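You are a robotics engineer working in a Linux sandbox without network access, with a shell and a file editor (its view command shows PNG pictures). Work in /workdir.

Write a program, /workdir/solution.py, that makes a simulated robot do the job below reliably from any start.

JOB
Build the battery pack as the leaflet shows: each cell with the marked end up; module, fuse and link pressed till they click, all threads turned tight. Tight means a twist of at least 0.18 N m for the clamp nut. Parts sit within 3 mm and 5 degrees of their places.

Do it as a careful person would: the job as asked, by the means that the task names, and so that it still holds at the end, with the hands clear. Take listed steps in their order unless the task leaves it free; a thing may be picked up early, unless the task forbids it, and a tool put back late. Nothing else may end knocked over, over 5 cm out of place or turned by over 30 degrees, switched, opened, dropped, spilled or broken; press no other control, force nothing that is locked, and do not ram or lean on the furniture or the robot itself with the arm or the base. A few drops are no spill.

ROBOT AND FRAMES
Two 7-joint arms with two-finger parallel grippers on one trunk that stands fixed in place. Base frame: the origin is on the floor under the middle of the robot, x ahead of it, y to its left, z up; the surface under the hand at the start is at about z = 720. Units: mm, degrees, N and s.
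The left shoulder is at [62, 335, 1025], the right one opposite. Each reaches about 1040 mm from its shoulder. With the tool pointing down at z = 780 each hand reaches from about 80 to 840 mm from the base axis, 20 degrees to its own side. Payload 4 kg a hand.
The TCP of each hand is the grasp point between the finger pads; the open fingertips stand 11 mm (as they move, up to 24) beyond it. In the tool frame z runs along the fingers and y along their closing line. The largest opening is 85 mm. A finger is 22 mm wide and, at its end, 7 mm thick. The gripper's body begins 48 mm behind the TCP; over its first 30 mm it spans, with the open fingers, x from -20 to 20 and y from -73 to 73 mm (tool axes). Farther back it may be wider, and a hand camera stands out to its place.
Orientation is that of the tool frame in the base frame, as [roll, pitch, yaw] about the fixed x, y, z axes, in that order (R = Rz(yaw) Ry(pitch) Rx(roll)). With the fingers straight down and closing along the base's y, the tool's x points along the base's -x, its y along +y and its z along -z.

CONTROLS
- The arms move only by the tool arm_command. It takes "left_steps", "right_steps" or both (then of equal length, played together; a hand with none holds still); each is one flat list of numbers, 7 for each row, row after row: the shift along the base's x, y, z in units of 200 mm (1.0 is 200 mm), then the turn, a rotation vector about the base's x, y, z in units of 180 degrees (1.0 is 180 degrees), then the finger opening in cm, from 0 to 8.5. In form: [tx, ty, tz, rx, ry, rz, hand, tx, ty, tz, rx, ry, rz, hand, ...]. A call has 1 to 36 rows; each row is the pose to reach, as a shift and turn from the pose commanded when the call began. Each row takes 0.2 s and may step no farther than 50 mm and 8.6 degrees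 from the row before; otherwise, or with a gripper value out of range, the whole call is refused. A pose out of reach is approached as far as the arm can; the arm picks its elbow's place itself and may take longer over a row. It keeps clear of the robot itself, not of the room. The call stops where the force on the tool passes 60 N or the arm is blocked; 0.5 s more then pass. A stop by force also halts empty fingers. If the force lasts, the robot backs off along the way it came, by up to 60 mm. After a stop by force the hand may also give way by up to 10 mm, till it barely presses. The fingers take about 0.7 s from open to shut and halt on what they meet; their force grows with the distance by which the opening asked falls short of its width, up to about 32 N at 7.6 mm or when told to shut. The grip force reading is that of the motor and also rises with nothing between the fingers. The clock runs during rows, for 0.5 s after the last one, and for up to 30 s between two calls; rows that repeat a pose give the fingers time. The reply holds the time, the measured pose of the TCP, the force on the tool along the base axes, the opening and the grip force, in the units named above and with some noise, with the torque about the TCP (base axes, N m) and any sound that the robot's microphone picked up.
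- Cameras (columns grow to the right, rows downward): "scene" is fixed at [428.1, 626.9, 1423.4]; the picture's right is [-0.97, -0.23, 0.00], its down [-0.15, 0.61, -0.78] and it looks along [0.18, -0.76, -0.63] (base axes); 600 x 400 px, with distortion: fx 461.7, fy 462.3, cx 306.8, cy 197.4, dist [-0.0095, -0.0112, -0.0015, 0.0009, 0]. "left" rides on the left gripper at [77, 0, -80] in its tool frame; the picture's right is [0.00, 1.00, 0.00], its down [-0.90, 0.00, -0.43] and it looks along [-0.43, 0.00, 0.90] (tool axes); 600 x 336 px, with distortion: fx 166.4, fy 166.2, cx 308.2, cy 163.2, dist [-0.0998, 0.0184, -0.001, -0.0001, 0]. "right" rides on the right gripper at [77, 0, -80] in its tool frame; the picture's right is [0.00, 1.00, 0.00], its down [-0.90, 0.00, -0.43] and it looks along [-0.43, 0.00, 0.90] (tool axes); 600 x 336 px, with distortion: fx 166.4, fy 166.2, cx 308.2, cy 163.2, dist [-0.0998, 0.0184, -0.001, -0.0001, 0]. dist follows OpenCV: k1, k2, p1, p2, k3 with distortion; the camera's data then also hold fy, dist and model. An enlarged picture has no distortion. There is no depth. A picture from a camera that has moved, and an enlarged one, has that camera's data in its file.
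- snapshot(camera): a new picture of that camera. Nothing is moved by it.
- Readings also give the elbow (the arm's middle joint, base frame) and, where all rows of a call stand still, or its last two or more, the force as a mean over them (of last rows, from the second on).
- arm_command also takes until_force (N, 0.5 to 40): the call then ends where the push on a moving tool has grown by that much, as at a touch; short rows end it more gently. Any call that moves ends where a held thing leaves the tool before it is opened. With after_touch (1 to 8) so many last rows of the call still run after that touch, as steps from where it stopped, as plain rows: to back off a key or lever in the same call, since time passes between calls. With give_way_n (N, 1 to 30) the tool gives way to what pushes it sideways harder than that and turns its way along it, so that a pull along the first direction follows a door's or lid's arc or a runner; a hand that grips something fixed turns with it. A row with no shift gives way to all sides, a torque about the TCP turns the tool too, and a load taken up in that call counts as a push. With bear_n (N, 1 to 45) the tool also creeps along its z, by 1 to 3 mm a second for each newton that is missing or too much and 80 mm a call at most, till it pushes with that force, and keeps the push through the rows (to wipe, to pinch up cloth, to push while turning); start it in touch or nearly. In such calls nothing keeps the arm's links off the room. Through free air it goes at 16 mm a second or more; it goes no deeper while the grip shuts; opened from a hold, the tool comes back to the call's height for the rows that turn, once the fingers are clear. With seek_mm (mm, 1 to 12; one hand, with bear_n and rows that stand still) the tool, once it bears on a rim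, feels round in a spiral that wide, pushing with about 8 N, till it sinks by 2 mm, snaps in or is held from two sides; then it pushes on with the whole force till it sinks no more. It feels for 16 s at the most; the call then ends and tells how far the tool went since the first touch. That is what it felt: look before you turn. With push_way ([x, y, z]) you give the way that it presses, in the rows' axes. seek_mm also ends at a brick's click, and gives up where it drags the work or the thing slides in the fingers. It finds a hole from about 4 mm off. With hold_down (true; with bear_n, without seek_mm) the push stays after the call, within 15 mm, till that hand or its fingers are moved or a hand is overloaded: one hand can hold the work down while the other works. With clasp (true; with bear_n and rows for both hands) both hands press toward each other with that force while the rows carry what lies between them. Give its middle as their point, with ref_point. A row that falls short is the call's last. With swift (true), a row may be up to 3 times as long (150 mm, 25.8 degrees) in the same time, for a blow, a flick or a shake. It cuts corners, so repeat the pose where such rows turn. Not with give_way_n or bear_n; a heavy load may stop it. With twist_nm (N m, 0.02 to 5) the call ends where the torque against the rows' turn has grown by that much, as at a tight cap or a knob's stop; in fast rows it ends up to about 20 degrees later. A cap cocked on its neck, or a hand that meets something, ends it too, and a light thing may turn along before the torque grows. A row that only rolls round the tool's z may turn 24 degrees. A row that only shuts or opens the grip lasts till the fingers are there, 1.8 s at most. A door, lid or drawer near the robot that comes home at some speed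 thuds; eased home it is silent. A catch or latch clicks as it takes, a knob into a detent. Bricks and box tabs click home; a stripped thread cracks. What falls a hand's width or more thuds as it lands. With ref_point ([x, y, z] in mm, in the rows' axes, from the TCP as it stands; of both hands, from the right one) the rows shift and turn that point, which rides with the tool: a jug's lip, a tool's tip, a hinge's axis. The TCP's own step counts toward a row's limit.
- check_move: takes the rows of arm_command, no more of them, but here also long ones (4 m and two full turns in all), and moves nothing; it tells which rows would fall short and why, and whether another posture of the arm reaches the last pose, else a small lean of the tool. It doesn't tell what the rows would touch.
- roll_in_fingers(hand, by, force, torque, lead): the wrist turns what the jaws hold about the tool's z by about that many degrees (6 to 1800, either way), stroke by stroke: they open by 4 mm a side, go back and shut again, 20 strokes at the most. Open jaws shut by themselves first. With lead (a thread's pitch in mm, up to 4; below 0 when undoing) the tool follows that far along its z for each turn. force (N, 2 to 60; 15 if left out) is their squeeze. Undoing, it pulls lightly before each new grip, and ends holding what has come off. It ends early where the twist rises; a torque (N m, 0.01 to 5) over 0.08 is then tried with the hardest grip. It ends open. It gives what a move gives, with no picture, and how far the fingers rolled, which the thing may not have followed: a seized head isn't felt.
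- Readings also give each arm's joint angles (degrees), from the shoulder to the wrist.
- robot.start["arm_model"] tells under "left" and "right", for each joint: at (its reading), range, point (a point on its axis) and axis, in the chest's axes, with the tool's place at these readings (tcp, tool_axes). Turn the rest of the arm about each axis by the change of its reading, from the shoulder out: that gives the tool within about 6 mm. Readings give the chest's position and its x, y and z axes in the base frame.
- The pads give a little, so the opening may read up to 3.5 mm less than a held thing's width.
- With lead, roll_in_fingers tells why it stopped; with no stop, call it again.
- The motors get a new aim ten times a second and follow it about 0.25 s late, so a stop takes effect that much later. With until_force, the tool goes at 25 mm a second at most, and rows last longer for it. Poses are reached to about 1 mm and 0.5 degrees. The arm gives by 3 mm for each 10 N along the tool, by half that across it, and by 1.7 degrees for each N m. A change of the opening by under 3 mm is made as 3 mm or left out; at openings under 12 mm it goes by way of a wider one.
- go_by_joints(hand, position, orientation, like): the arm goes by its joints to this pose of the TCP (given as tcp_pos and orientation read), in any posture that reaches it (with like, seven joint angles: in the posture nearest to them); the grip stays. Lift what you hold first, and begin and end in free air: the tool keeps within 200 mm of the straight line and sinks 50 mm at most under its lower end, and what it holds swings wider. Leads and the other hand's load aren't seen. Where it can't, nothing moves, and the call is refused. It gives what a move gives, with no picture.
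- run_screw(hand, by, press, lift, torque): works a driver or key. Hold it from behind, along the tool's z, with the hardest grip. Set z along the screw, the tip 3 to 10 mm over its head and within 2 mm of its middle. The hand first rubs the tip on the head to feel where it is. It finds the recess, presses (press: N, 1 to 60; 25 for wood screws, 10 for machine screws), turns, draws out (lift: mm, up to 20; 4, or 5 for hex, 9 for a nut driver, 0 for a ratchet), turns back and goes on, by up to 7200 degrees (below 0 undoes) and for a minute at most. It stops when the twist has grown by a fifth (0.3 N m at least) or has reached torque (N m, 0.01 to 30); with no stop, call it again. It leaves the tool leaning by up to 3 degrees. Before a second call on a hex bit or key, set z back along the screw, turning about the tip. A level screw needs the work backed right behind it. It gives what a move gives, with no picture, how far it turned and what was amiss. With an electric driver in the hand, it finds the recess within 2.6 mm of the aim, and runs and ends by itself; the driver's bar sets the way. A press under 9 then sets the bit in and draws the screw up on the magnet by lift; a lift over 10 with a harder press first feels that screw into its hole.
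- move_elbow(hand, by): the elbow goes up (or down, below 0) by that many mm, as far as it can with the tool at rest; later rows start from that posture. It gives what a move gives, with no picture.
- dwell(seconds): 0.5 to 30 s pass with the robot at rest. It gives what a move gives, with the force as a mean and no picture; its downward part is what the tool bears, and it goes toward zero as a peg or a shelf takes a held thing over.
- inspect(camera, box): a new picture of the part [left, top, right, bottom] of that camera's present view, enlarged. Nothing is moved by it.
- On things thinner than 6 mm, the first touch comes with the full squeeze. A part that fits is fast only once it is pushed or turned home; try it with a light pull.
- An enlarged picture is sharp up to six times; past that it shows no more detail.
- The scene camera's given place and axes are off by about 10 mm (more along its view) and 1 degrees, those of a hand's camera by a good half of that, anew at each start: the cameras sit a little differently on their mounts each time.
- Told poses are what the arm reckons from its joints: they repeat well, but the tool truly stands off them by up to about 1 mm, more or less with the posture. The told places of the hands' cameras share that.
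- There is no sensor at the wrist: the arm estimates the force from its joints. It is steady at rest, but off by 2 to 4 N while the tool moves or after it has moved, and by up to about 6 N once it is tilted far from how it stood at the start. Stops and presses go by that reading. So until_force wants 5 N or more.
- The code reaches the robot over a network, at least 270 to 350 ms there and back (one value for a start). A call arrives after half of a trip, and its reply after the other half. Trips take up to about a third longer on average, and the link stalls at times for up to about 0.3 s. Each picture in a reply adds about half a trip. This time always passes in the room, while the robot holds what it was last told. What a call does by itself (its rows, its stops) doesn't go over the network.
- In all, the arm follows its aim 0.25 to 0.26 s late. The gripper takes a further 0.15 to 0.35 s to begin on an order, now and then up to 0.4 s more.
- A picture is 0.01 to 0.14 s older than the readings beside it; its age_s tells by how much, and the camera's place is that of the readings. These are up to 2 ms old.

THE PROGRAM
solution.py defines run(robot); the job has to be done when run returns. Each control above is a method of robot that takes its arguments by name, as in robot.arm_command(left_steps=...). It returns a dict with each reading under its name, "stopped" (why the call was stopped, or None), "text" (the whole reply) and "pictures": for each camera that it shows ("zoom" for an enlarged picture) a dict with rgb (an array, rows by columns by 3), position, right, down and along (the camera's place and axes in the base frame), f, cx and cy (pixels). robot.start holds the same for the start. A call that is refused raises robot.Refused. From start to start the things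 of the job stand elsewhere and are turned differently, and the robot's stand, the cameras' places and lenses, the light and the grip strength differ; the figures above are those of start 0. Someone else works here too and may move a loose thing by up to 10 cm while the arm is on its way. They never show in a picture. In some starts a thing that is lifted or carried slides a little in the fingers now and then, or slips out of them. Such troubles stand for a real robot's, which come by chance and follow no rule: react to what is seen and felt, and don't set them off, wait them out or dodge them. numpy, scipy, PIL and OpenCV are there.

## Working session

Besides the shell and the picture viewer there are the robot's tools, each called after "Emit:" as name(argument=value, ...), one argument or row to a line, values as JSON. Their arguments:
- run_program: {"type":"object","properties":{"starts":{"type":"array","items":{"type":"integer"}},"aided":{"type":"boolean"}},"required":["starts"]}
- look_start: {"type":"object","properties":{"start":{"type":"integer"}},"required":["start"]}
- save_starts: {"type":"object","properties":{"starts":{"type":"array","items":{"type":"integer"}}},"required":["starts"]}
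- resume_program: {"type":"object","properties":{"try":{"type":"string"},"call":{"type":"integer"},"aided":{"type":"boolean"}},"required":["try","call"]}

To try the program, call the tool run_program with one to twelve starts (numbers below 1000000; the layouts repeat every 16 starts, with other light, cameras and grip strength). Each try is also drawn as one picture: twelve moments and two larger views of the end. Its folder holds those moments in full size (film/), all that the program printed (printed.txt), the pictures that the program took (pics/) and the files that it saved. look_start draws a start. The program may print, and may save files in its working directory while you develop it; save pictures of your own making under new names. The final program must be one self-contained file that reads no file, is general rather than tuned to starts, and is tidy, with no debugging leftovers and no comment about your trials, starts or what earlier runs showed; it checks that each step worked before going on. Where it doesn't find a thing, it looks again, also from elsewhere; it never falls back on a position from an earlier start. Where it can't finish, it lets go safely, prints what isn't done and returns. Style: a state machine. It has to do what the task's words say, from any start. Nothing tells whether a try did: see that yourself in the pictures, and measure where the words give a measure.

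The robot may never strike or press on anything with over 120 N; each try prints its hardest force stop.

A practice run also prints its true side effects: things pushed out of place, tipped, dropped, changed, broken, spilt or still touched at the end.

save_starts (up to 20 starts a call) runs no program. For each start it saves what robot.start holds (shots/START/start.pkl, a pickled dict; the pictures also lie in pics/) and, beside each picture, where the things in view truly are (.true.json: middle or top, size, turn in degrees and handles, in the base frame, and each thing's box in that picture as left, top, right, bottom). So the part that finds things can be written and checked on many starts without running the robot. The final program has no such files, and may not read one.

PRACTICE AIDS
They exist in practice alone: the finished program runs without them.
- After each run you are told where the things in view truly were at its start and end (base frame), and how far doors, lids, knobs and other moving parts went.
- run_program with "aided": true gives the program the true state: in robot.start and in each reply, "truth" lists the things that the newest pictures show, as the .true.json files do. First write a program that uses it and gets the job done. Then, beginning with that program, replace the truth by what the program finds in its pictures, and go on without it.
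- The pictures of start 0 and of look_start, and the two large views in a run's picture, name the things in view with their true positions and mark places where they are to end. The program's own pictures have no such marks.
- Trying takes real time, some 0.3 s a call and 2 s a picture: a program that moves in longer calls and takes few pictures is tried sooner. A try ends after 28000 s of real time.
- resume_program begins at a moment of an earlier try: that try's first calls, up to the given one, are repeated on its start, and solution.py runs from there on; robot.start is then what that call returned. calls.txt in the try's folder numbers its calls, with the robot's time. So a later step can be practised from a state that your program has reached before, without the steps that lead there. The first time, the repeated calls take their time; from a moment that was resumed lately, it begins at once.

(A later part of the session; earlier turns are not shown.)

```bash
cd /workdir; cat src/d_hand.py src/e_plan.py
```

```text
# ---------------------------------------------------------------- one arm with its gripper and camera

UPPER_ARM, FOREARM, WRIST_TO_TCP = 420.8, 314.4, 309.5
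LONGEST_REACH = 727.0
ELBOW_SWINGS = np.arange(0.0, 61.0, 10.0)
ROW_SHIFT, ROW_TURN, MOST_ROWS = 45.0, 8.0, 36
# A hand that pushes down gives like a spring, upward and away from its shoulder.
STIFFNESS, SLANT = 1.6, 0.45


def swing_and_twist(pose):
    """The tool's tilt from straight down as a rotation vector, and its turn about its own axis."""
    tilt = unit(np.cross(-UP, pose[:3, 2])) * angle(-UP, pose[:3, 2])
    upright = stepped(pose, np.r_[0, 0, 0, -tilt])
    return tilt, heading(upright) + 180


class Hand:
    def __init__(self, robot, name):
        self.robot, self.name = robot, name
        self.side = 1 if name == "left" else -1
        self.shoulder = np.array([62.0, 335.0 * self.side, 1025.0])
        self.reply = robot.start
        self.aim = self.told_pose       # the pose last commanded
        self.opening = min(self.width, 85.0)
        self.camera = Camera(robot.start["pictures"][name], self.aim)
        self.calibrated = False
        self.clicked = False
        self.shunned = []               # tool poses at which something went wrong

    def call(self, control, **arguments):
        reply = getattr(self.robot, control)(**arguments)
        self.clicked |= bool(re.search("heard:.*(click|snap)", reply["text"]))
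        return reply

    def reading(self, key):
        return self.reply[f"{self.name}_{key}"]

    @property
    def told_pose(self):
        return frame(*self.reading("tcp_pos"), *self.reading("orientation"))

    @property
    def pose(self):
        return self.camera.true_tool(self.told_pose)

    @property
    def width(self):
        return self.reading("width")

    # -- what the arm can reach

    def wrist_joints(self, poses):
        """Reach, and joints 5 to 7 for each swing of the elbow, at each of these tool poses."""
        along, closing = poses[:, None, :3, 2], poses[:, None, :3, 1]
        arm = poses[:, None, :3, 3] - WRIST_TO_TCP * along - self.shoulder
        reach = norm(arm, axis=-1, keepdims=True)
        way, length = arm / reach, np.clip(reach, 150, UPPER_ARM + FOREARM - 1)
        outward = self.side * unit(np.cross(UP, way))
        swings = np.radians(ELBOW_SWINGS)[:, None]
        aside = np.cos(swings) * self.side * np.cross(way, outward) + np.sin(swings) * outward
        ahead = (length ** 2 + UPPER_ARM ** 2 - FOREARM ** 2) / (2 * length)
        elbow = ahead * way + np.sqrt(UPPER_ARM ** 2 - ahead ** 2) * aside
        forearm = unit(length * way - elbow)
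        hinge = unit(np.cross(forearm, along))
        return (reach[:, 0, 0], angle_about(forearm, unit(np.cross(elbow, forearm)), hinge),
                angle(forearm, along), self.side * angle_about(along, hinge, -closing))

    def strain(self, poses, unwound=False):
        """How awkward each pose is for the arm: 0 is easy, 1 is near a limit, over 4 out of reach."""
        reach, fifth, sixth, seventh = self.wrist_joints(np.asarray(poses))
        if unwound:
            seventh = np.unwrap(seventh, period=360, axis=0)
            seventh += 360 * np.round((self.reading("joint angles")[6] - seventh[0]) / 360)
        wrist = (excess(np.abs(fifth), 80, 40) + excess(-sixth, -40, 12) + excess(sixth, 100, 7)
                 + excess(np.abs(seventh), 140, 15) + (ELBOW_SWINGS / 80) ** 2)
        stretch = excess(reach, 560, 250) + excess(reach, 690, 30) + excess(reach, 722, 3) + excess(-reach, -330, 35)
        return wrist.min(axis=1) + stretch + excess(-self.side * np.asarray(poses)[:, 1, 3], 90, 130)

    def misgivings(self, poses):
        """A penalty for each pose that is like one at which something went wrong."""
        return sum(0.8 * ((norm(poses[:, :3, 3] - bad[:3, 3], axis=1) < 10) & (dot(poses[:, :3, 0], bad[:3, 0]) > 0.94))
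                   for bad in self.shunned)

    def within_reach(self, pose, most=LONGEST_REACH - 10):
        """The pose, drawn toward the shoulder at its height as far as the reach demands."""
        arm = pose[:3, 3] - WRIST_TO_TCP * pose[:3, 2] - self.shoulder
        over = norm(arm[:2]) - np.sqrt(max(most ** 2 - arm[2] ** 2, 1))
        return shifted(pose, -max(over, 0) * unit(arm * [1, 1, 0]))

    def can_follow(self, poses):
        every = int(np.ceil(len(poses) / MOST_ROWS))
        return "fall short" not in self.call("check_move", **self.rows(poses[::-every][::-1]))["text"]

    # -- moving

    def rows(self, poses):
        rows, last, told = [], np.zeros(3), inv(self.camera.offset)
        for pose in poses:
            shift, turn = np.split(step_between(self.aim @ told, pose @ told), 2)
            last = min(turn, turn - 360 * unit(turn), key=lambda turn: norm(turn - last))
            rows += [*shift / 200, *last / 180, self.opening / 10]
        return {f"{self.name}_steps": [float(value) for value in rows]}

    def follow(self, poses, **options):
        """Plays the poses as rows. Returns why the arm stopped, or None."""
        for first in range(0, len(poses), MOST_ROWS):
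            part = poses[first:first + MOST_ROWS]
            self.reply = self.call("arm_command", **self.rows(part), **options)
            stopped = self.reply["stopped"]
            if stopped:
                way = unit((part[-1] - self.aim)[:3, 3])
                reached = shifted(self.aim, way * dot(way, (self.pose - self.aim)[:3, 3]))
                self.aim = reached if "row's line" in stopped else self.pose
                return stopped
            self.aim = part[-1]
        return None

    def use(self, control, **arguments):
        self.reply = self.call(control, hand=self.name, **arguments)
        self.aim = self.pose

    @staticmethod
    def line(start, goal, shift=ROW_SHIFT):
        step = step_between(start, goal)
        count = max(1, int(np.ceil(max(norm(step[:3]) / shift, norm(step[3:]) / ROW_TURN))))
        return [stepped(start, step * (row + 1) / count) for row in range(count)]

    def play(self, poses):
        """Follows poses through free air, where the readings also tell what has truly been commanded."""
        stopped = self.follow(poses)
        if stopped:
            raise Setback(f"the {self.name} arm was held up: {stopped}")
        error = step_between(self.aim, self.pose)
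        self.aim = stepped(self.aim, error * (1 if norm(error) > 2.5 else 0.35))

    def move(self, goal, shift=ROW_SHIFT):
        """A straight move through free air."""
        self.play(self.line(self.aim, goal, shift))

    def lift(self, height):
        self.move(self.within_reach(shifted(self.aim, UP * height), LONGEST_REACH), 8)

    def feel(self, goal, force=8, shift=4.5):
        """A slow straight move that ends at a touch. Tells whether there was one."""
        return bool(self.follow(self.line(self.aim, goal, shift), until_force=force))

    def bear(self, force, poses, slant=SLANT, **options):
        """Pushes down with this force while following the poses. The slant keeps the push upright."""
        way = -UP - slant * unit((self.aim[:3, 3] - self.shoulder) * [1, 1, 0])
        if not self.follow(poses, bear_n=force, push_way=unit(way).tolist(), **options):
            sprung = self.reading("force")[2] / (STIFFNESS * (1 - SLANT * slant))
            self.aim = shifted(self.aim, way * (self.aim[2, 3] - self.pose[2, 3] + sprung))
            if "seek_mm" in options:
                self.aim[:2, 3] = self.pose[:2, 3]

    def rock(self, foot, size):
        """Tilts a held part to and fro about its foot under a light push, which walks it in where it jams."""
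        tilts = [np.r_[0, 0, 0, way * min(1.5, 60 / span) * axis]
                 for axis, span in zip(foot[:3, :2].T, size[1::-1]) for way in (1, 1, -1, -1) * 2]
        self.bear(8, [stepped(foot, tilt) @ inv(foot) @ self.aim for tilt in tilts] + [self.aim] * 3, slant=0)

    def ease(self):
        """Takes the push off and leaves the tool where it stands."""
        self.follow(self.line(self.aim, self.pose, 5))

    def press(self, forces, goal, foot):
        """Pushes with one force after the other till there is a click.

        The wrist gives under the load; it is turned back about the foot to the orientation of the goal.
        """
        for force in forces:
            if not self.clicked:
                turn = np.clip(step_between(self.pose, goal) * [0, 0, 0, 1, 1, 0], -2, 2)
                self.bear(force, [stepped(foot, turn) @ inv(foot) @ self.aim] * 12)
        self.ease()

    def set_opening(self, opening):
        self.opening = float(np.clip(opening, 0, 85))
        self.follow([self.aim])

    def routes(self, goal, floor, load):
        """Paths to the goal on which gripper and load cross above the floor, the easiest first."""
        points = np.vstack([box_corners(gripper_boxes(max(self.opening, self.width))), load])
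        tilt, twist = swing_and_twist(self.aim)
        last_tilt, last_twist = swing_and_twist(goal)
        turn = (last_twist - twist + 180) % 360 - 180
        step, found = goal[:3, 3] - self.aim[:3, 3], []
        for turn in (turn, turn - np.copysign(360, turn)):
            count = int(np.ceil(max(norm(step) / 40, np.hypot(turn, norm(last_tilt - tilt)) / 7.5, 1)))
            path = [self.aim]
            for share in np.linspace(0, 1, count + 1):
                pose = pointing(self.aim[:3, 3] + share * step, twist + share * turn)
                pose = stepped(pose, np.r_[0, 0, 0, tilt + share * (last_tilt - tilt)])
                pose = shifted(pose, UP * max(floor - apply(pose, points)[:, 2].min(), 0))
                path += self.line(path[-1], self.within_reach(pose, LONGEST_REACH), 30 if share == 0 else ROW_SHIFT)
            path += self.line(path[-1], goal, 20)
            found.append((self.strain(path, unwound=True).max() + count / 30, path[1:]))
        return [path for _, path in sorted(found, key=lambda route: route[0])]

    def travel(self, goal, floor, load=NO_POINTS):
        """Goes up, across and down to the goal; by way of home if the arm's posture allows no other route."""
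        path = next(filter(self.can_follow, self.routes(goal, floor, load)), None)
        if not path:
            self.back_off()
            self.go_home()
            path = next(filter(self.can_follow, self.routes(goal, floor, load)), None)
        if not path:
            self.shunned.append(goal)
            raise Setback(f"the {self.name} arm has no way to {goal[:3, 3].round()}")
        self.play(path + [goal] * 2)

    def back_off(self):
        """Goes up and toward the robot, well clear of the bench."""
        x, _, z = self.aim[:3, 3]
        self.move(self.within_reach(shifted(self.aim, UP * max(900 - z, 0))), 20)
        self.move(self.within_reach(shifted(self.aim, (min(520 - x, 0), 0, max(1000 - self.aim[2, 3], 0)))))

    def go_home(self):
        self.use("go_by_joints", position=[480, 330 * self.side, 1040], orientation=[180, 0, 180 + 40 * self.side],
                 like=[-15, 30, -20, 80, 10, 75, 120])

    # -- looking

    def viewpoint(self, target, yaw, lean, height, aside=10.0):
        """Tool pose at this height from which the target lies that many degrees off the camera's axis."""
        pose = pointing((0, 0, height), yaw, lean)
        eye = pose @ self.camera.on_tool
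        sight = (eye @ frame(roll=aside))[:3, 2]
        spot = eye[:3, 3] + sight * (target[2] - eye[2, 3]) / sight[2]
        return self.within_reach(shifted(pose, target - spot))

    def look(self, points=None):
        """An enlarged picture that takes in these points, or all that the fingers leave free."""
        box = [100, 0, 500, 225] if points is None else self.camera.box_round(self.pose, points)
        picture = self.call("inspect", camera=self.name, box=[float(edge) for edge in box])["pictures"]["zoom"]
        return View(picture, self.camera, self.width)



# ---------------------------------------------------------------- where the parts go and how they can be held

PUSH_FITS = (MODULE, FUSE, LINK)


@dataclass(eq=False)
class Seat:
    name: str
    kind: Kind
    pose: np.ndarray        # in the cradle's frame
    rim: float              # the part first meets the pack this far above its seat
    mouth: float            # and has found its way in below this height
    side: int = 0           # of the hand that has to fill it, if it matters
    filled: bool = False
    fast: bool = False      # whether its part has been pressed home or turned tight
    run_down: float = 0.0   # how far its nut has been screwed on
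    felt_home: int = 0      # how often a press found it at its depth but brought no click

    @property
    def done(self):
        return self.filled and (self.fast or self.kind in (CELL, CLAMP, STRIP))


def leaflet():
    """The seats in the leaflet's order; those of the nuts are where their threads begin."""
    cells = [Seat(f"cell {8 - slot} ({'plus' if slot % 2 else 'minus'} up)", CELL,
                  frame(ROW_X, SLOT_Y[slot], 32.3, pitch=0 if slot % 2 else 180), 24, 18)
             for slot in (7, 5, 3, 1, 6, 4, 2, 0)]
    return cells + [Seat("clamp", CLAMP, frame(ROW_X, 0, 68.2), 13.3, 3),
                    Seat("contact strip", STRIP, frame(ROW_X, 0, 70.3), 10.3, 3),
                    Seat("right nut", NUT, frame(ROW_X, POSTS[0], 85.7), 3.2, 2.3, side=-1),
                    Seat("left nut", NUT, frame(ROW_X, POSTS[1], 85.7), 3.2, 2.3, side=1),
                    Seat("guard module", MODULE, frame(-25, 60, 9.5), 7.2, 6.1),
                    Seat("fuse", FUSE, frame(-25, -12, 22), 11.2, 8),
                    Seat("link", LINK, frame(-25, -75, 22.2), 10, 6)]


@dataclass(eq=False)
class Grip:
    tool: np.ndarray        # in the part's frame
    width: float
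    cost: float
    lean: float


def grips(width, lowest, depth, yaws, leans, cost=0.0, side=np.eye(4)):
    """Grips from above whose pads reach down to the lowest point and overlap the part by the depth."""
    pad = grid(spaced(-11, 11, 1), [0], tip_length(width) - spaced(0, 37, 1))
    found = []
    for yaw, lean in itertools.product(yaws, leans):
        points = apply(pointing((0, 0, 0), yaw, lean), pad)
        floor = points[:, 2].min()
        middle = points[points[:, 2] < floor + depth].mean(axis=0)
        tool = pointing(np.subtract(lowest, [middle[0], middle[1], floor]), yaw, lean)
        found.append(Grip(side @ tool, width, cost + (lean / 60) ** 2, lean))
    return found


SPOT = Kind("spot to press on", [], period=0)
LEANS = (0, -15, 15, -30, 30, -45, 45)
LYING = frame(pitch=-90)
GRIPS = {
    CELL: [grip for end in (frame(), frame(pitch=180)) for grip in (
        grips(18.4, (0, 0, 8.5), 24, [0], LEANS, side=end) + grips(18.4, (0, 0, 16.5), 16, [0], LEANS, 0.8, end)
        + grips(18.4, (19, 0, -6.5), 16, [0, 180], (0, -25, 25), 2, end @ LYING))],
    CLAMP: [grip for y in (0, -25, 25, -50, 50, -75, 75) for grip in grips(26.5, (0, y, -10.5), 10.5, [90], LEANS, (y / 55) ** 2)],
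    STRIP: grips(15, (0, 0, 2), 10, [0], LEANS) + grips(20, (0, 0, 2), 10, [90], LEANS, 0.3),
    NUT: grips(25, (0, 0, -6), 11, [0], LEANS),
    MODULE: [grip for x in (0, -4, 4, -8, 8) for grip in grips(24, (x, -6, 2.5), 6.5, [0, 180], LEANS, (x / 4.5) ** 2)]
    + grips(17, (0, -6, 2.5), 6.5, [90, 270], LEANS, 0.3) + grips(46, (0, 0, -6.5), 6.5, [0, 180], LEANS, 3),
    FUSE: grips(29, (1.5, 0, -2.6), 7, [0, 180], (0, -20, 20, -35, 35, -45, 45, -55, 55, -62, 62), side=LYING),
    LINK: grips(22, (1.5, 0, -4), 10, [0, 180], (0, -20, 20, -35, 35, -45, 45, -55, 55, -62, 62), side=LYING),
    CRADLE: grips(36, (-25, -12, 2.5), 10, [0], (0, 15, 30, 45)),
    SPOT: grips(0, (0, 0, 0), 1, [0], (0, -15, 15, -30, 30)),
}

TOO_COSTLY = 7.0
PICK_STROKE, RELEASE_STROKE = 9.0, 6.0
HOVER = 60.0


@dataclass
class Hold:
    """A hand holding a part that stands at a pose."""
    hand: Hand
    grip: Grip
    pose: np.ndarray
    cost: float

    @property
    def tool(self):
        return self.pose @ self.grip.tool


@dataclass
class Move:
    """A part's way from where it lies to a seat, or else to a free spot on the mat."""
    part: Part
    pick: Hold
    place: Hold
    cost: float
    seat: Seat = None
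    within: np.ndarray = None   # the part's pose in that seat, in the cradle's frame
    meeting: tuple = None       # the holds of the giving and the taking hand in a handover
    dragged: bool = False       # whether shut fingertips draw the part over the mat
    retreat: bool = False       # whether it only empties the hand after a setback


def cheapest(options):
    return min((option for option in options if option), key=lambda option: option.cost, default=None)


class Planner:
    """Chooses hands and grips for one kind of part among the given obstacles."""

    def __init__(self, hands, kind, obstacles):
        self.hands, self.kind, self.obstacles = hands, kind, obstacles

    def crowding(self, tool, width, stroke):
        """A penalty for the little room that the gripper has here and on its way down."""
        boxes = gripper_boxes(width + stroke, stroke)
        corners = apply(tool, box_corners(boxes))
        if corners[:, 2].min() < TABLE + 1:
            return np.inf
        near = self.obstacles[np.all((self.obstacles > corners.min(axis=0) - 6) & (self.obstacles < corners.max(axis=0) + 6), axis=1)]
        near, room = apply(inv(tool), near), 6.0
        for lift in (0, 12, 28, 55):
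            points = near - lift * tool[2, :3]
            room = min(room, box_distance(boxes, points[np.all(np.abs(points - (25, 0, -140)) < (85, 82, 175), axis=1)]))
            if room < 0.8:
                return np.inf
        return excess(-room, -6, 3.3)

    def hold(self, hand, grip, poses, stroke, lift=HOVER):
        """The easiest of these poses at which the hand can have the part in this grip, or None."""
        tools = poses @ grip.tool
        upward = tools.copy()
        upward[:, 2, 3] += lift
        costs = (np.maximum(hand.strain(tools), hand.strain(upward)) + hand.misgivings(tools)
                 + excess(angle(tools[:, :3, 2], -UP), 58, 4) + (tools[:, 2, 1] / 0.45) ** 2)
        best = Hold(hand, grip, None, TOO_COSTLY)
        for which in np.argsort(costs):
            if costs[which] < best.cost - 0.05:
                cost = costs[which] + self.crowding(tools[which], grip.width, stroke)
                best = min(best, Hold(hand, grip, poses[which], cost), key=lambda hold: hold.cost)
        return best if best.pose is not None else None

    def holds(self, pose, stroke, like=None, lift=HOVER):
        """The ways to hold the part at a pose, the easiest first; like limits them to some hands and grips."""
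        pairs = [(hold.hand, hold.grip) for hold in like] if like is not None else itertools.product(self.hands, GRIPS[self.kind])
        found = [self.hold(hand, grip, pose @ self.kind.spins, stroke, lift) for hand, grip in pairs]
        return sorted(filter(None, found), key=lambda hold: hold.cost + hold.grip.cost)

    def places(self, pose, side, like=None):
        """The ways to hold the part in its seat; a nut has to be turned by the upright tool of its side."""
        if self.kind is not NUT:
            return self.holds(pose, RELEASE_STROKE, like)
        holds = self.holds(pose, PICK_STROKE, like, lift=14)
        return [hold for hold in holds if hold.grip.lean == 0 and hold.hand.side == side]

    @staticmethod
    def direct(part, picks, places):
        return cheapest(Move(part, pick, place, pick.cost + place.cost + pick.grip.cost) for pick in picks for place in places
                        if pick.hand is place.hand and pick.grip is place.grip)

    def handed_over(self, part, picks, places):
        """One hand picks a cell up and the other takes it by the free end."""
        pairs = [Move(part, pick, place, 3 + pick.cost + pick.grip.cost + place.cost + place.grip.cost)
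                 for pick in picks for place in places
                 if pick.hand is not place.hand and pick.grip.tool[2, 3] * place.grip.tool[2, 3] < 0]
        for move in sorted(pairs, key=lambda move: move.cost)[:12]:
            move.meeting = meet(move.pick, move.place)
            if move.meeting:
                return move
        return None

    def free_poses(self, bench, pitch, height, most=10):
        """Poses on the mat with room all round, within easy reach."""
        spots = bench.area(15, -25, -70, -25, -25)
        poses = [frame(*spot, TABLE + height, pitch=pitch, yaw=yaw) for spot in spots for yaw in (0, -25, 25)[:1 + 2 * self.kind.long]]
        spine = grid([0], spaced(-112, 112, 8) if self.kind.long else [0], [0])
        tree = cKDTree(np.vstack([self.obstacles, bench.covered])[:, :2])
        room = np.array([tree.query(apply(pose, spine)[:, :2])[0].min() for pose in poses])
        inside = np.array([np.all(np.abs(apply(inv(bench.pose) @ pose, spine)[:, :2]) < bench.half - 10) for pose in poses])
        merit = np.minimum(room, 55) - 0.05 * np.array([norm(pose[:2, 3] - (560, 0)) for pose in poses])
        chosen = []
        for which in np.argsort(-merit):
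            if inside[which] and room[which] > 24 and all(norm(poses[which][:2, 3] - other[:2, 3]) > 50 for other in chosen):
                chosen.append(poses[which])
        yaws = [0] if self.kind.long or not self.kind.period else range(0, 360, 30)
        return [stepped(pose, [0, 0, 0, 0, 0, yaw]) for pose in chosen[:most] for yaw in yaws]

    def staged(self, part, picks, stages, places=None):
        """Puts the part down at that stage from which it gets to its seat most easily."""
        moves = []
        for stage in stages:
            onward = self.direct(part, self.holds(stage, PICK_STROKE, places[:6]), places) if places else None
            move = (onward or not places) and self.direct(part, picks, self.holds(stage, PICK_STROKE, picks[:6]))
            if move:
                move.cost += 2 + (onward.cost if onward else 0)
                moves.append(move)
        return cheapest(moves)


def meet(pick, place):
    """Where in the air two hands can both hold a cell, or None."""
    giver_above = np.sign(pick.grip.tool[2, 3]) * pick.hand.side
    found = []
    for x, tilt, yaw in itertools.product((540, 580), (-30, -15, 0, 15, 30), (-20, 0, 20)):
        poses = frame(x, 0, 930, roll=tilt - 90 * giver_above, yaw=yaw) @ CELL.spins
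        pair = []
        for hold in (pick, place):
            tools = poses @ hold.grip.tool
            lowest = (tools @ np.c_[box_corners(gripper_boxes(30)), np.ones(128)].T)[:, 2].min(axis=1)
            costs = hold.hand.strain(tools) + excess(-lowest, -860, 10) + excess(tools[:, 2, 2], -0.3, 0.4)
            pair.append(Hold(hold.hand, hold.grip, poses[np.argmin(costs)], costs.min()))
        found.append(pair)
    boxes, skin = gripper_boxes(20 + PICK_STROKE, PICK_STROKE), gripper_points(20 + PICK_STROKE)
    for giver, taker in sorted(found, key=lambda pair: pair[0].cost + pair[1].cost):
        if giver.cost + taker.cost < 3 and box_distance(boxes, apply(inv(giver.tool) @ taker.tool, skin)) > 6:
            return giver, taker
    return None
```

```bash
cd /workdir; cat src/f_world.py; sed -n 1,250p src/g_build.py
```

```text
# ---------------------------------------------------------------- what is known, and what to move next

SURE = 0.85     # a part found with this score is no ghost


class World:
    def __init__(self, hands):
        self.hands, self.seats, self.loose = hands, leaflet(), []
        self.bench = self.cradle = None
        self.ghosts = []        # parts that were not there on a closer look

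    def pose_of(self, seat):
        return shifted(self.cradle.pose @ seat.pose, -UP * seat.run_down)

    def nut_of(self, hand):
        return next(seat for seat in self.seats if seat.side == hand.side)

    def built(self):
        return [self.cradle] + [Part(seat.kind, self.pose_of(seat)) for seat in self.seats if seat.filled]

    def obstacles(self, *without):
        parts = [part for part in self.built() + self.loose if part not in without]
        return np.vstack([self.bench.boards, self.bench.wood] + [part.points for part in parts])

    def take_stock(self, views, thorough):
        """Finds the fixed things and as many loose parts of each kind as there are empty seats.

        A thorough search also covers the table round the mat and all the ways in which a fallen part may lie.
        """
        self.bench, self.loose, found = Bench(views, self.cradle), [], {}
        wanted = Counter(seat.kind for seat in self.seats if not seat.filled)
        for kind, count in wanted.items():
            rests = [(height, kind.turns(pitch)) for pitch, height in kind.rests]
            area = self.bench.search_area(kind, thorough)
            found[kind] = self.ranked(find_loose(kind, views, area, rests, self.built(), count + 4))
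        sure = [part for kind in wanted for score, part in found[kind][:wanted[kind]] if score > SURE]
        for kind, count in wanted.items():
            if thorough and sum(part.kind is kind for part in sure) < count:
                area = self.bench.search_area(kind, thorough)
                found[kind] = self.ranked(found[kind] + find_loose(kind, views, area, kind.falls, self.built() + sure, count + 3))
            self.loose += [part for _, part in found[kind][:count]]
        self.bench.make_room(self.loose)

    def ranked(self, found):
        """Scores and parts that lie well apart, the likeliest first; a part is less likely where a ghost was."""
        kept = []
        for score, part in sorted(((score - 0.4 * self.doubts(part), part) for score, part in found), key=lambda pair: -pair[0]):
            if all(norm(part.pose[:3, 3] - other.pose[:3, 3]) > 17 for _, other in kept):
                kept.append((score, part))
        return kept

    def doubts(self, part):
        return sum(ghost.kind is part.kind and norm(ghost.pose[:2, 3] - part.pose[:2, 3]) < 12 for ghost in self.ghosts)

    def lying_on(self, part):
        """The loose parts that would be lifted with this one."""
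        def over(other):
            points = apply(inv(part.pose), other.points)
            return sum(np.sum(solid.depth(points - drop * part.pose[2, :3]) > 1.5) for drop in range(4, 30, 4)
                       for solid in part.kind.solids[:2])

        return [other for other in self.loose if other is not part and other.pose[2, 3] > part.pose[2, 3] - 3 and over(other) > 3]

    def spin_for(self, move, held):
        """The pose in its seat to which the part is brought most easily as it sits in the fingers, or None."""
        hold = replace(move.place, grip=replace(move.place.grip, tool=inv(held)))
        planner = Planner(self.hands, move.part.kind, self.obstacles(move.part))
        holds = planner.places(self.cradle.pose @ move.within, hold.hand.side, [hold])
        return inv(self.cradle.pose) @ holds[0].pose if holds else None

    def rest_for(self, kind, pose):
        """The usual rest of this kind that is nearest to the pose."""
        rests = [rest for rest in kind.rests if rest[0] % 90 == 0]
        return min(rests, key=lambda rest: (abs(rest[0] - angle(pose[:3, 2], UP)) // 20, rest[1]))

    def move_aside(self, part, keep_free):
        """A move that takes a part to a free spot, clear of the given points."""
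        planner = Planner(self.hands, part.kind, self.obstacles(part))
        picks = planner.holds(part.pose, PICK_STROKE)
        spots = Planner(self.hands, part.kind, np.vstack([planner.obstacles, keep_free]))
        return planner.staged(part, picks, spots.free_poses(self.bench, *self.rest_for(part.kind, part.pose)))

    def move_back(self, part, hold):
        """A move that brings a part from this hold to a free spot, or None."""
        planner = Planner(self.hands, part.kind, self.obstacles(part))
        rests = {pitch: height for pitch, height in part.kind.rests[::-1] if pitch % 90 == 0}
        for rests in (rests.items(), [(90, 9.2)] * (part.kind is CELL)):
            move = planner.staged(part, [hold], [pose for rest in rests for pose in planner.free_poses(self.bench, *rest)])
            if move:
                return move
        return None

    def next_move(self, seat):
        """The move that fills the seat or, if there is none, one that leads to it."""
        goal, kind = self.pose_of(seat), seat.kind
        parts = [part for part in self.loose if part.kind is kind]
        free = [part for part in parts if not self.lying_on(part)]
        planners = {part: Planner(self.hands, kind, self.obstacles(part)) for part in free}
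        picks = {part: planners[part].holds(part.pose, PICK_STROKE) for part in free}
        places = Planner(self.hands, kind, self.obstacles(*parts[:len(parts) == 1])).places(goal, seat.side)
        move = cheapest(Planner.direct(part, picks[part], places) for part in free)
        if kind is CELL and not move:
            turned = [part for part in free if part.pose[:3, 2] @ goal[:3, 2] < 0.5]
            same = len(free) - len(turned)
            move = not same and cheapest(planners[part].handed_over(part, picks[part], places) for part in turned)
        if move:
            move.seat, move.within = seat, inv(self.cradle.pose) @ move.place.pose
        if not move or move.cost > 6 and not move.meeting:
            rest = self.rest_for(kind, goal)
            easiest = sorted((part for part in free if picks[part] and (kind is not CELL or part.pose[:3, 2] @ goal[:3, 2] > -0.5)),
                             key=lambda part: picks[part][0].cost)
            move = cheapest([move] + [planners[part].staged(part, picks[part], planners[part].free_poses(self.bench, *rest), places)
                                      for part in easiest[:1] if places])
        return move or self.clearing_move(parts, goal)

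    def post_strain(self, cradle):
        """How hard it is for upright hands to reach both posts of a cradle at this pose."""
        return max(hand.strain(cradle @ shifted(self.nut_of(hand).pose, UP * 14) @ NUT.spins @ GRIPS[NUT][0].tool).min()
                   for hand in self.hands)

    def posts_too_far(self):
        return self.post_strain(self.cradle.pose) > 1

    def cradle_move(self):
        """A move that brings both posts under an upright hand, or clears its way; None if they are."""
        def gap(points, pose):
            return box_distance(np.array([[(-43, -120, -PLATE), (47, 120, 200)]]), apply(inv(pose), points))

        if not self.posts_too_far():
            return None
        now, strain = self.cradle.pose, self.post_strain
        options, least = [], min(8, gap(self.bench.wood, now) - 0.5)
        for shift in grid(spaced(-110, 0, 10), spaced(-60, 60, 10), [0]):
            way = [shifted(now, shift * share) for share in (0.3, 0.6, 1)]
            if strain(way[-1]) < strain(now) - 0.3 and min(gap(self.bench.wood, pose) for pose in way) > least:
                blockers = [part for part in self.loose if min(gap(part.points, pose) for pose in way) < 8
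                            or gap(part.points, way[-1]) < min(32, gap(part.points, now))]
                options.append((2 * strain(way[-1]) + norm(shift) / 50 + 0.7 * len(blockers), way, blockers))
        fixed = set()
        for _, way, blockers in sorted(options, key=lambda option: option[0]):
            if fixed.intersection(blockers):
                continue
            if blockers:
                move = self.move_aside(blockers[0], np.vstack([apply(pose, CRADLE.points) for pose in way]))
                fixed.add(blockers[0])
            else:
                around = np.vstack([self.obstacles(self.cradle), apply(now, CRADLE.solids[-3].corners)])
                planner = Planner(self.hands, CRADLE, around)
                move = planner.direct(self.cradle, planner.holds(now, PICK_STROKE),
                                      Planner(self.hands, CRADLE, self.bench.wood).holds(way[-1], PICK_STROKE))
            if move:
                return move
        return None

    def fingertip_hold(self, hands, spot):
        """How one of these hands can set its shut fingertips on this point."""
        obstacles = self.obstacles()
        holds = Planner(hands, SPOT, obstacles[obstacles[:, 2] > spot[2] + 2]).holds(frame(*spot), 0)
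        if not holds:
            raise Setback("no way was found to press there")
        return holds[0]

    def clearing_move(self, parts, goal):
        """A move that takes away what lies on or next to one of these parts."""
        for part in parts:
            tree = cKDTree(part.points[:, :2])
            gaps = {other: tree.query(other.points[:, :2])[0].min() for other in self.loose if other is not part}
            for other in self.lying_on(part) or sorted((other for other in gaps if gaps[other] < 35), key=gaps.get):
                move = self.move_aside(other, np.vstack([part.points, other.points]))
                if move:
                    return move
        move = cheapest(self.drag_move(part) for part in parts)
        if not move:
            raise Setback(f"no way was found to hold the {parts[0].kind.name}")
        return move

    def drag_move(self, part):
        """A move that draws a part, under the shut fingertips, toward more room and easier reach; or None."""
        obstacles, top = self.obstacles(part), part.top
        tree = cKDTree(obstacles[obstacles[:, 2] > part.points[:, 2].min() + 2, :2])

        def merit(shift):
            first, last = (tree.query((part.points + share * shift)[:, :2])[0].min() for share in (0.3, 1))
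            return 3 * min(first, 4) + min(last, 30) - 0.3 * norm((top + shift)[:2] - self.bench.pose[:2, 3] + (40, 0))

        shift = max((frame(yaw=yaw)[:3, 0] * 35 for yaw in range(0, 360, 15)), key=merit)
        planner = Planner(self.hands, SPOT, obstacles[obstacles[:, 2] > top[2] - 2])
        move = planner.direct(part, planner.holds(frame(*top), 0), planner.holds(frame(*top + shift), 0))
        return move and replace(move, dragged=True)


# ---------------------------------------------------------------- the state machine

CRUISE = TABLE + 118          # gripper and load cross the bench above this height
MOST_SETBACKS, MOST_CHOICES = 14, 60    # without a seat being done
PITCH = 1.0

# Yaw, lean, aim in front of the label, and height of the poses from which a camera is calibrated.
LABEL_STATIONS = [(0, 10, 0, 880), (45, 25, 0, 890), (70, -10, 30, 880), (110, -35, 30, 880), (165, -25, 50, 880)]
# Position, yaw and lean of the left hand's poses for looking over the bench; the right hand mirrors them.
FRONT_STATIONS = [((600, 400, 910), 0, 0), ((600, 130, 910), 0, 0), ((650, 40, 890), 0, 10)]
BACK_STATIONS = [((620, 200, 910), 130, -15), ((640, 420, 910), 170, -15)]
OUTER_STATIONS = [((620, 570, 910), 120, -10), ((610, 560, 900), 20, 5)]


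class Builder:
    """Each state is a method that returns the next state; a Setback leads to the state recover."""

    def __init__(self, robot):
        self.robot = robot
        self.hands = [Hand(robot, "left"), Hand(robot, "right")]
        self.world = World(self.hands)
        self.move = self.hand = self.held = None      # the move under way, its hand, and the part's pose in that
        self.seat = self.subject = None               # the seat being worked on, and the part to be examined next
        self.examined = set()
        self.setbacks = self.choices = self.done = self.surveys = self.retries = 0

    def run(self):
        state = self.unfold
        while state:
            try:
                state = state()
            except (Setback, self.robot.Refused, ValueError, IndexError) as trouble:
                print(f"Setback in {state.__name__}: {trouble}")
                self.setbacks += 1
                state = self.recover if self.setbacks <= MOST_SETBACKS else None if state == self.finish else self.finish
        undone = [seat.name for seat in self.world.seats if not seat.done]
        print("Not done: " + ", ".join(undone) if undone else "The battery pack is built.")

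    # -- looking

    def look_from(self, hand, stations):
        """Wide views from the stations, which lie a little elsewhere on each round."""
        views, wander = [], 25 * np.sin(self.surveys * np.array([2.0, 2.7, 0.0]))
        for (x, y, z), yaw, lean in stations:
            hand.travel(pointing(wander + (x, y * hand.side, z), yaw * hand.side, lean), CRUISE)
            views.append(hand.look())
        return views

    def spot_cradle(self, hand, views):
        """Searches the views for the cradle, and goes to the likeliest places till it can read the label."""
        area = grid(spaced(480, 820, 4), spaced(-340, 340, 4))
        turns = [frame(yaw=yaw) for yaw in spaced(-45, 45, 5)]
        found = [entry for view in views for entry in search(CRADLE, [view], area, [(PLATE, turns)], 2)]
        found += [(0.6, self.world.cradle.pose)] if self.world.cradle else []
        for _, pose in sorted(found, key=lambda entry: -entry[0])[:4]:
            hand.travel(hand.viewpoint(pose[:3, 3], 0, 10, 880), CRUISE)
            view = hand.look(apply(pose, LABEL_CORNERS * [2, 1.55, 1]))
            for sighting in (sight_label(view, pose @ frame(y=aside)) for aside in (0, -48, 48)):
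                if unmistakable(sighting):
                    return Part(CRADLE, sighting[0])
        raise Setback("the cradle was not seen")

    def calibrate(self, hand, label_views, tip_views):
        """Finds where the hand's camera truly sits, and how much higher the arm stands than it reckons."""
        camera, pose = hand.camera, self.world.cradle.pose
        for tips in [[]] + [tip_views] * 3:
            found = [(view, sight_label(view, pose)) for view in label_views]
            found = [(view, sighting[1]) for view, sighting in found if sighting]
            if len(found) < 3:
                raise Setback("the cradle's label could not be read")
            pose = fit_camera(camera, found, pose, tips)
            for view in label_views:
                view.refresh()
        camera.rise = LABEL_HEIGHT - pose[2, 3]
        hand.aim, self.world.cradle.pose = hand.pose, shifted(pose, UP * camera.rise)
        hand.calibrated = True

    def sight_cradle(self, hand, tool):
        """Measures the cradle's pose anew, from near this tool pose where the fingers leave the label in view."""
        near = self.world.cradle.pose.copy()
        near[2, 3] = LABEL_HEIGHT
        screens = [(np.eye(4), gripper_boxes(max(hand.opening, hand.width))[:11])]
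        screens += [(self.held, bounds(self.move.part.kind.corners))] if self.holding else []
        steps = grid(spaced(-160, 40, 40), spaced(-120, 120, 40), [0], [0], [0], spaced(-80, 80, 40))
        poses = np.array([hand.within_reach(stepped(tool, step)) for step in steps])
        marks = np.array([readable_marks(hand.camera, inv(near) @ pose, screens) for pose in poses])
        costs = excess(-marks, -7, 1.5) + hand.strain(poses) + norm(steps / ([120] * 5 + [25]), axis=1)
        for _ in range(2):
            vantage = poses[np.argmin(costs + hand.misgivings(poses))]
            hand.travel(vantage, CRUISE, self.load)
            view = hand.look(apply(near, LABEL_CORNERS))
            sighting = sight_label(view, near)
            if unmistakable(sighting) or sighting and norm(step_between(near, sighting[0])[[0, 1, 5]]) < 8:
                self.world.cradle.pose = fit_label(view, sighting[1], near)
                return
            costs += 5 * (norm(poses[:, :3, 3] - vantage[:3, 3], axis=1) < 50)
        raise Setback("the cradle is not where it was")

    def close_views(self, part):
        """Looks closely at a part from two sides."""
        hand = self.hands[bool(part.pose[1, 3] < 0)]
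        self.call_up(hand, 85)
        around = part.pose[:3, 3] + grid(*[[-1, 1]] * 3) * ((130, 130, 10) if part.kind.long else (42, 42, 10))
        height, views = max(CRUISE + 30, part.pose[2, 3] + 80), []
        for yaw, lean in ((0, 15), (150, -25)):
            hand.travel(hand.viewpoint(part.pose[:3, 3], yaw * hand.side, lean, height), CRUISE)
            views.append(hand.look(around))
        return views

    def confirm(self, part, views, guess, play, reach=2.0):
        """The pose of a loose part as these close views show it."""
        pose, score, share = fit_part(part.kind, views, guess, play, reach)
        if score + share < 0.55:
            self.world.ghosts.append(part)
            raise Setback(f"the {part.kind.name} is not where it was")
        return pose

    def check_hold(self):
        """Sees where the part sits in the fingers; it can slide and turn in the plane of the pads."""
        hand, kind = self.hand, self.move.part.kind
        if not self.holding:
            raise Setback(f"the {kind.name} has slipped out of the fingers")
        view = hand.look(apply(hand.pose @ self.held, kind.corners * ([2, 1.1, 2] if kind.long else 1.5)))
        best, least = None, -1.0
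        for slide, turn, reach in ((0.5, 0.15, 2), (3.5, 0.5, 4), (3.5, 6, 4)):
            if least < (0.6 if kind is CELL else 1):
                play = [slide, 0.1, slide, 0.05, turn, 0.05]
                pose, share = fit_outline(kind, [view], view.tool @ self.held, play, view.tool[:3, :3], reach)
                if best is None or share > max(least, 0.45):
                    best, least = pose, share + 0.15
        self.held = inv(view.tool) @ best

    # -- handling

    def other(self, hand):
        return self.hands[hand is self.hands[0]]

    def park(self, hand):
        goal = pointing((400, 520 * hand.side, 1020), 30 * hand.side)
        if norm(hand.aim[:3, 3] - goal[:3, 3]) > 10:
            hand.travel(goal, CRUISE)

    def call_up(self, hand, opening):
        """Parks the other hand and sets this one's opening for its next move."""
        self.park(self.other(hand))
        hand.opening = opening

    @property
    def holding(self):
        return self.held is not None and self.hand.width > 6

    @property
    def load(self):
        """The held part's corners in the tool frame."""
        return apply(self.held, self.move.part.kind.corners) if self.holding else NO_POINTS

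    @property
    def goal(self):
        """The tool pose at which the held part is in its seat."""
        return self.world.cradle.pose @ self.move.within @ inv(self.held)

    @property
    def height(self):
        """How far the held part is above its seat."""
        return self.hand.pose[2, 3] - self.goal[2, 3]

    @property
    def foot(self):
        """The held part's frame, shifted down to the level of its lowest point."""
        pose = self.hand.pose @ self.held
        return shifted(pose, UP * (apply(self.hand.pose, self.load)[:, 2].min() - pose[2, 3]))

    def above(self, tool):
        """The pose over this one at which gripper and load clear all that is on the bench."""
        points = np.vstack([box_corners(gripper_boxes(self.hand.width)), self.load])
        return shifted(tool, UP * max(CRUISE - 6 - apply(tool, points)[:, 2].min(), 0))

    def reach_for(self, hand, tool, what, slack=1.5):
        """Lowers the open fingers round something, ready to stop at a touch."""
        if hand.feel(tool) and hand.pose[2, 3] > tool[2, 3] + slack:
            hand.shunned.append(tool)
            raise Setback(f"the fingers met something beside the {what}")

    def grasp(self, hand, grip, pose):
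        """Shuts the fingers on the part that stands at this pose; they open again if it is not there."""
        off = step_between(np.eye(4), inv(pose @ grip.tool) @ hand.pose) * [1, 0, 1, 0, 1, 0]
        opening = hand.opening
        hand.set_opening(0)
        width = hand.width
        if not -4.5 < width - grip.width < 3:
            hand.set_opening(opening)
            hand.shunned.append(hand.aim)
            raise Setback(f"the fingers shut to {width:.0f} mm, not to {grip.width:.0f} mm")
        self.hand, self.held = hand, inv(grip.tool @ stepped(np.eye(4), off))

    def let_go(self, stroke):
        hand, self.held = self.hand, None
        hand.set_opening(self.move.place.grip.width + stroke)
        hand.lift(HOVER)

    def settle(self):
        """Pushes the held part down lightly, rocking it unless it is nearly at the bottom."""
        if self.height > 2:
            self.hand.rock(self.foot, self.move.part.kind.size)
        else:
            self.hand.bear(9, [self.hand.aim] * 3, slant=0)

    def set_fingertips(self, hold, margin=0.0):
        """Sets a hand's shut fingertips on a spot, which may be higher than supposed by the margin."""
        hand = hold.hand
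        hand.opening = 0
        hand.travel(shifted(hold.tool, UP * HOVER), CRUISE)
        hand.move(shifted(hold.tool, UP * (margin + 15)), 15)
        hand.feel(shifted(hold.tool, -UP * 4), shift=2.5)
        if not -4 < hand.pose[2, 3] - hold.tool[2, 3] < margin + 4:
            hand.shunned.append(hold.tool)
            raise Setback("the fingertips did not come down where they should")

    def roll(self, hand, seat, degrees, torque):
        """Turns a nut down till the torque is reached. Returns how far the fingers rolled, and whether it was."""
        rolled = 0.0
        while degrees - rolled > 90:
            hand.use("roll_in_fingers", by=degrees - rolled, force=20, torque=torque, lead=PITCH)
            stroke = abs(hand.reply["fingers rolled"])
            rolled += stroke
            seat.run_down += PITCH * stroke / 360
            if hand.reply["stopped"] or stroke < 5:
                slipped_at = re.search(r"slip, at about ([\d.]+) N m", hand.reply["text"])
                return rolled, float(slipped_at[1]) > 0.8 * torque if slipped_at else "torque asked for" in hand.reply["text"]
        return rolled, False

    # -- states

    def unfold(self):
        for hand in sorted(self.hands, key=lambda hand: hand.side * hand.aim[1, 3]):
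            hand.go_home()
        return self.survey

    def survey(self):
        """Looks over the bench with both hands, and calibrates their cameras on the first round."""
        world, views, thorough = self.world, [], self.surveys > 0
        for hand in self.hands:
            self.call_up(hand, 85)
            views += self.look_from(hand, FRONT_STATIONS)
            if not hand.calibrated:
                balance_colours(hand.camera, views[-3:])
            if hand is self.hands[0]:
                world.cradle = self.spot_cradle(hand, views[-2:])
```

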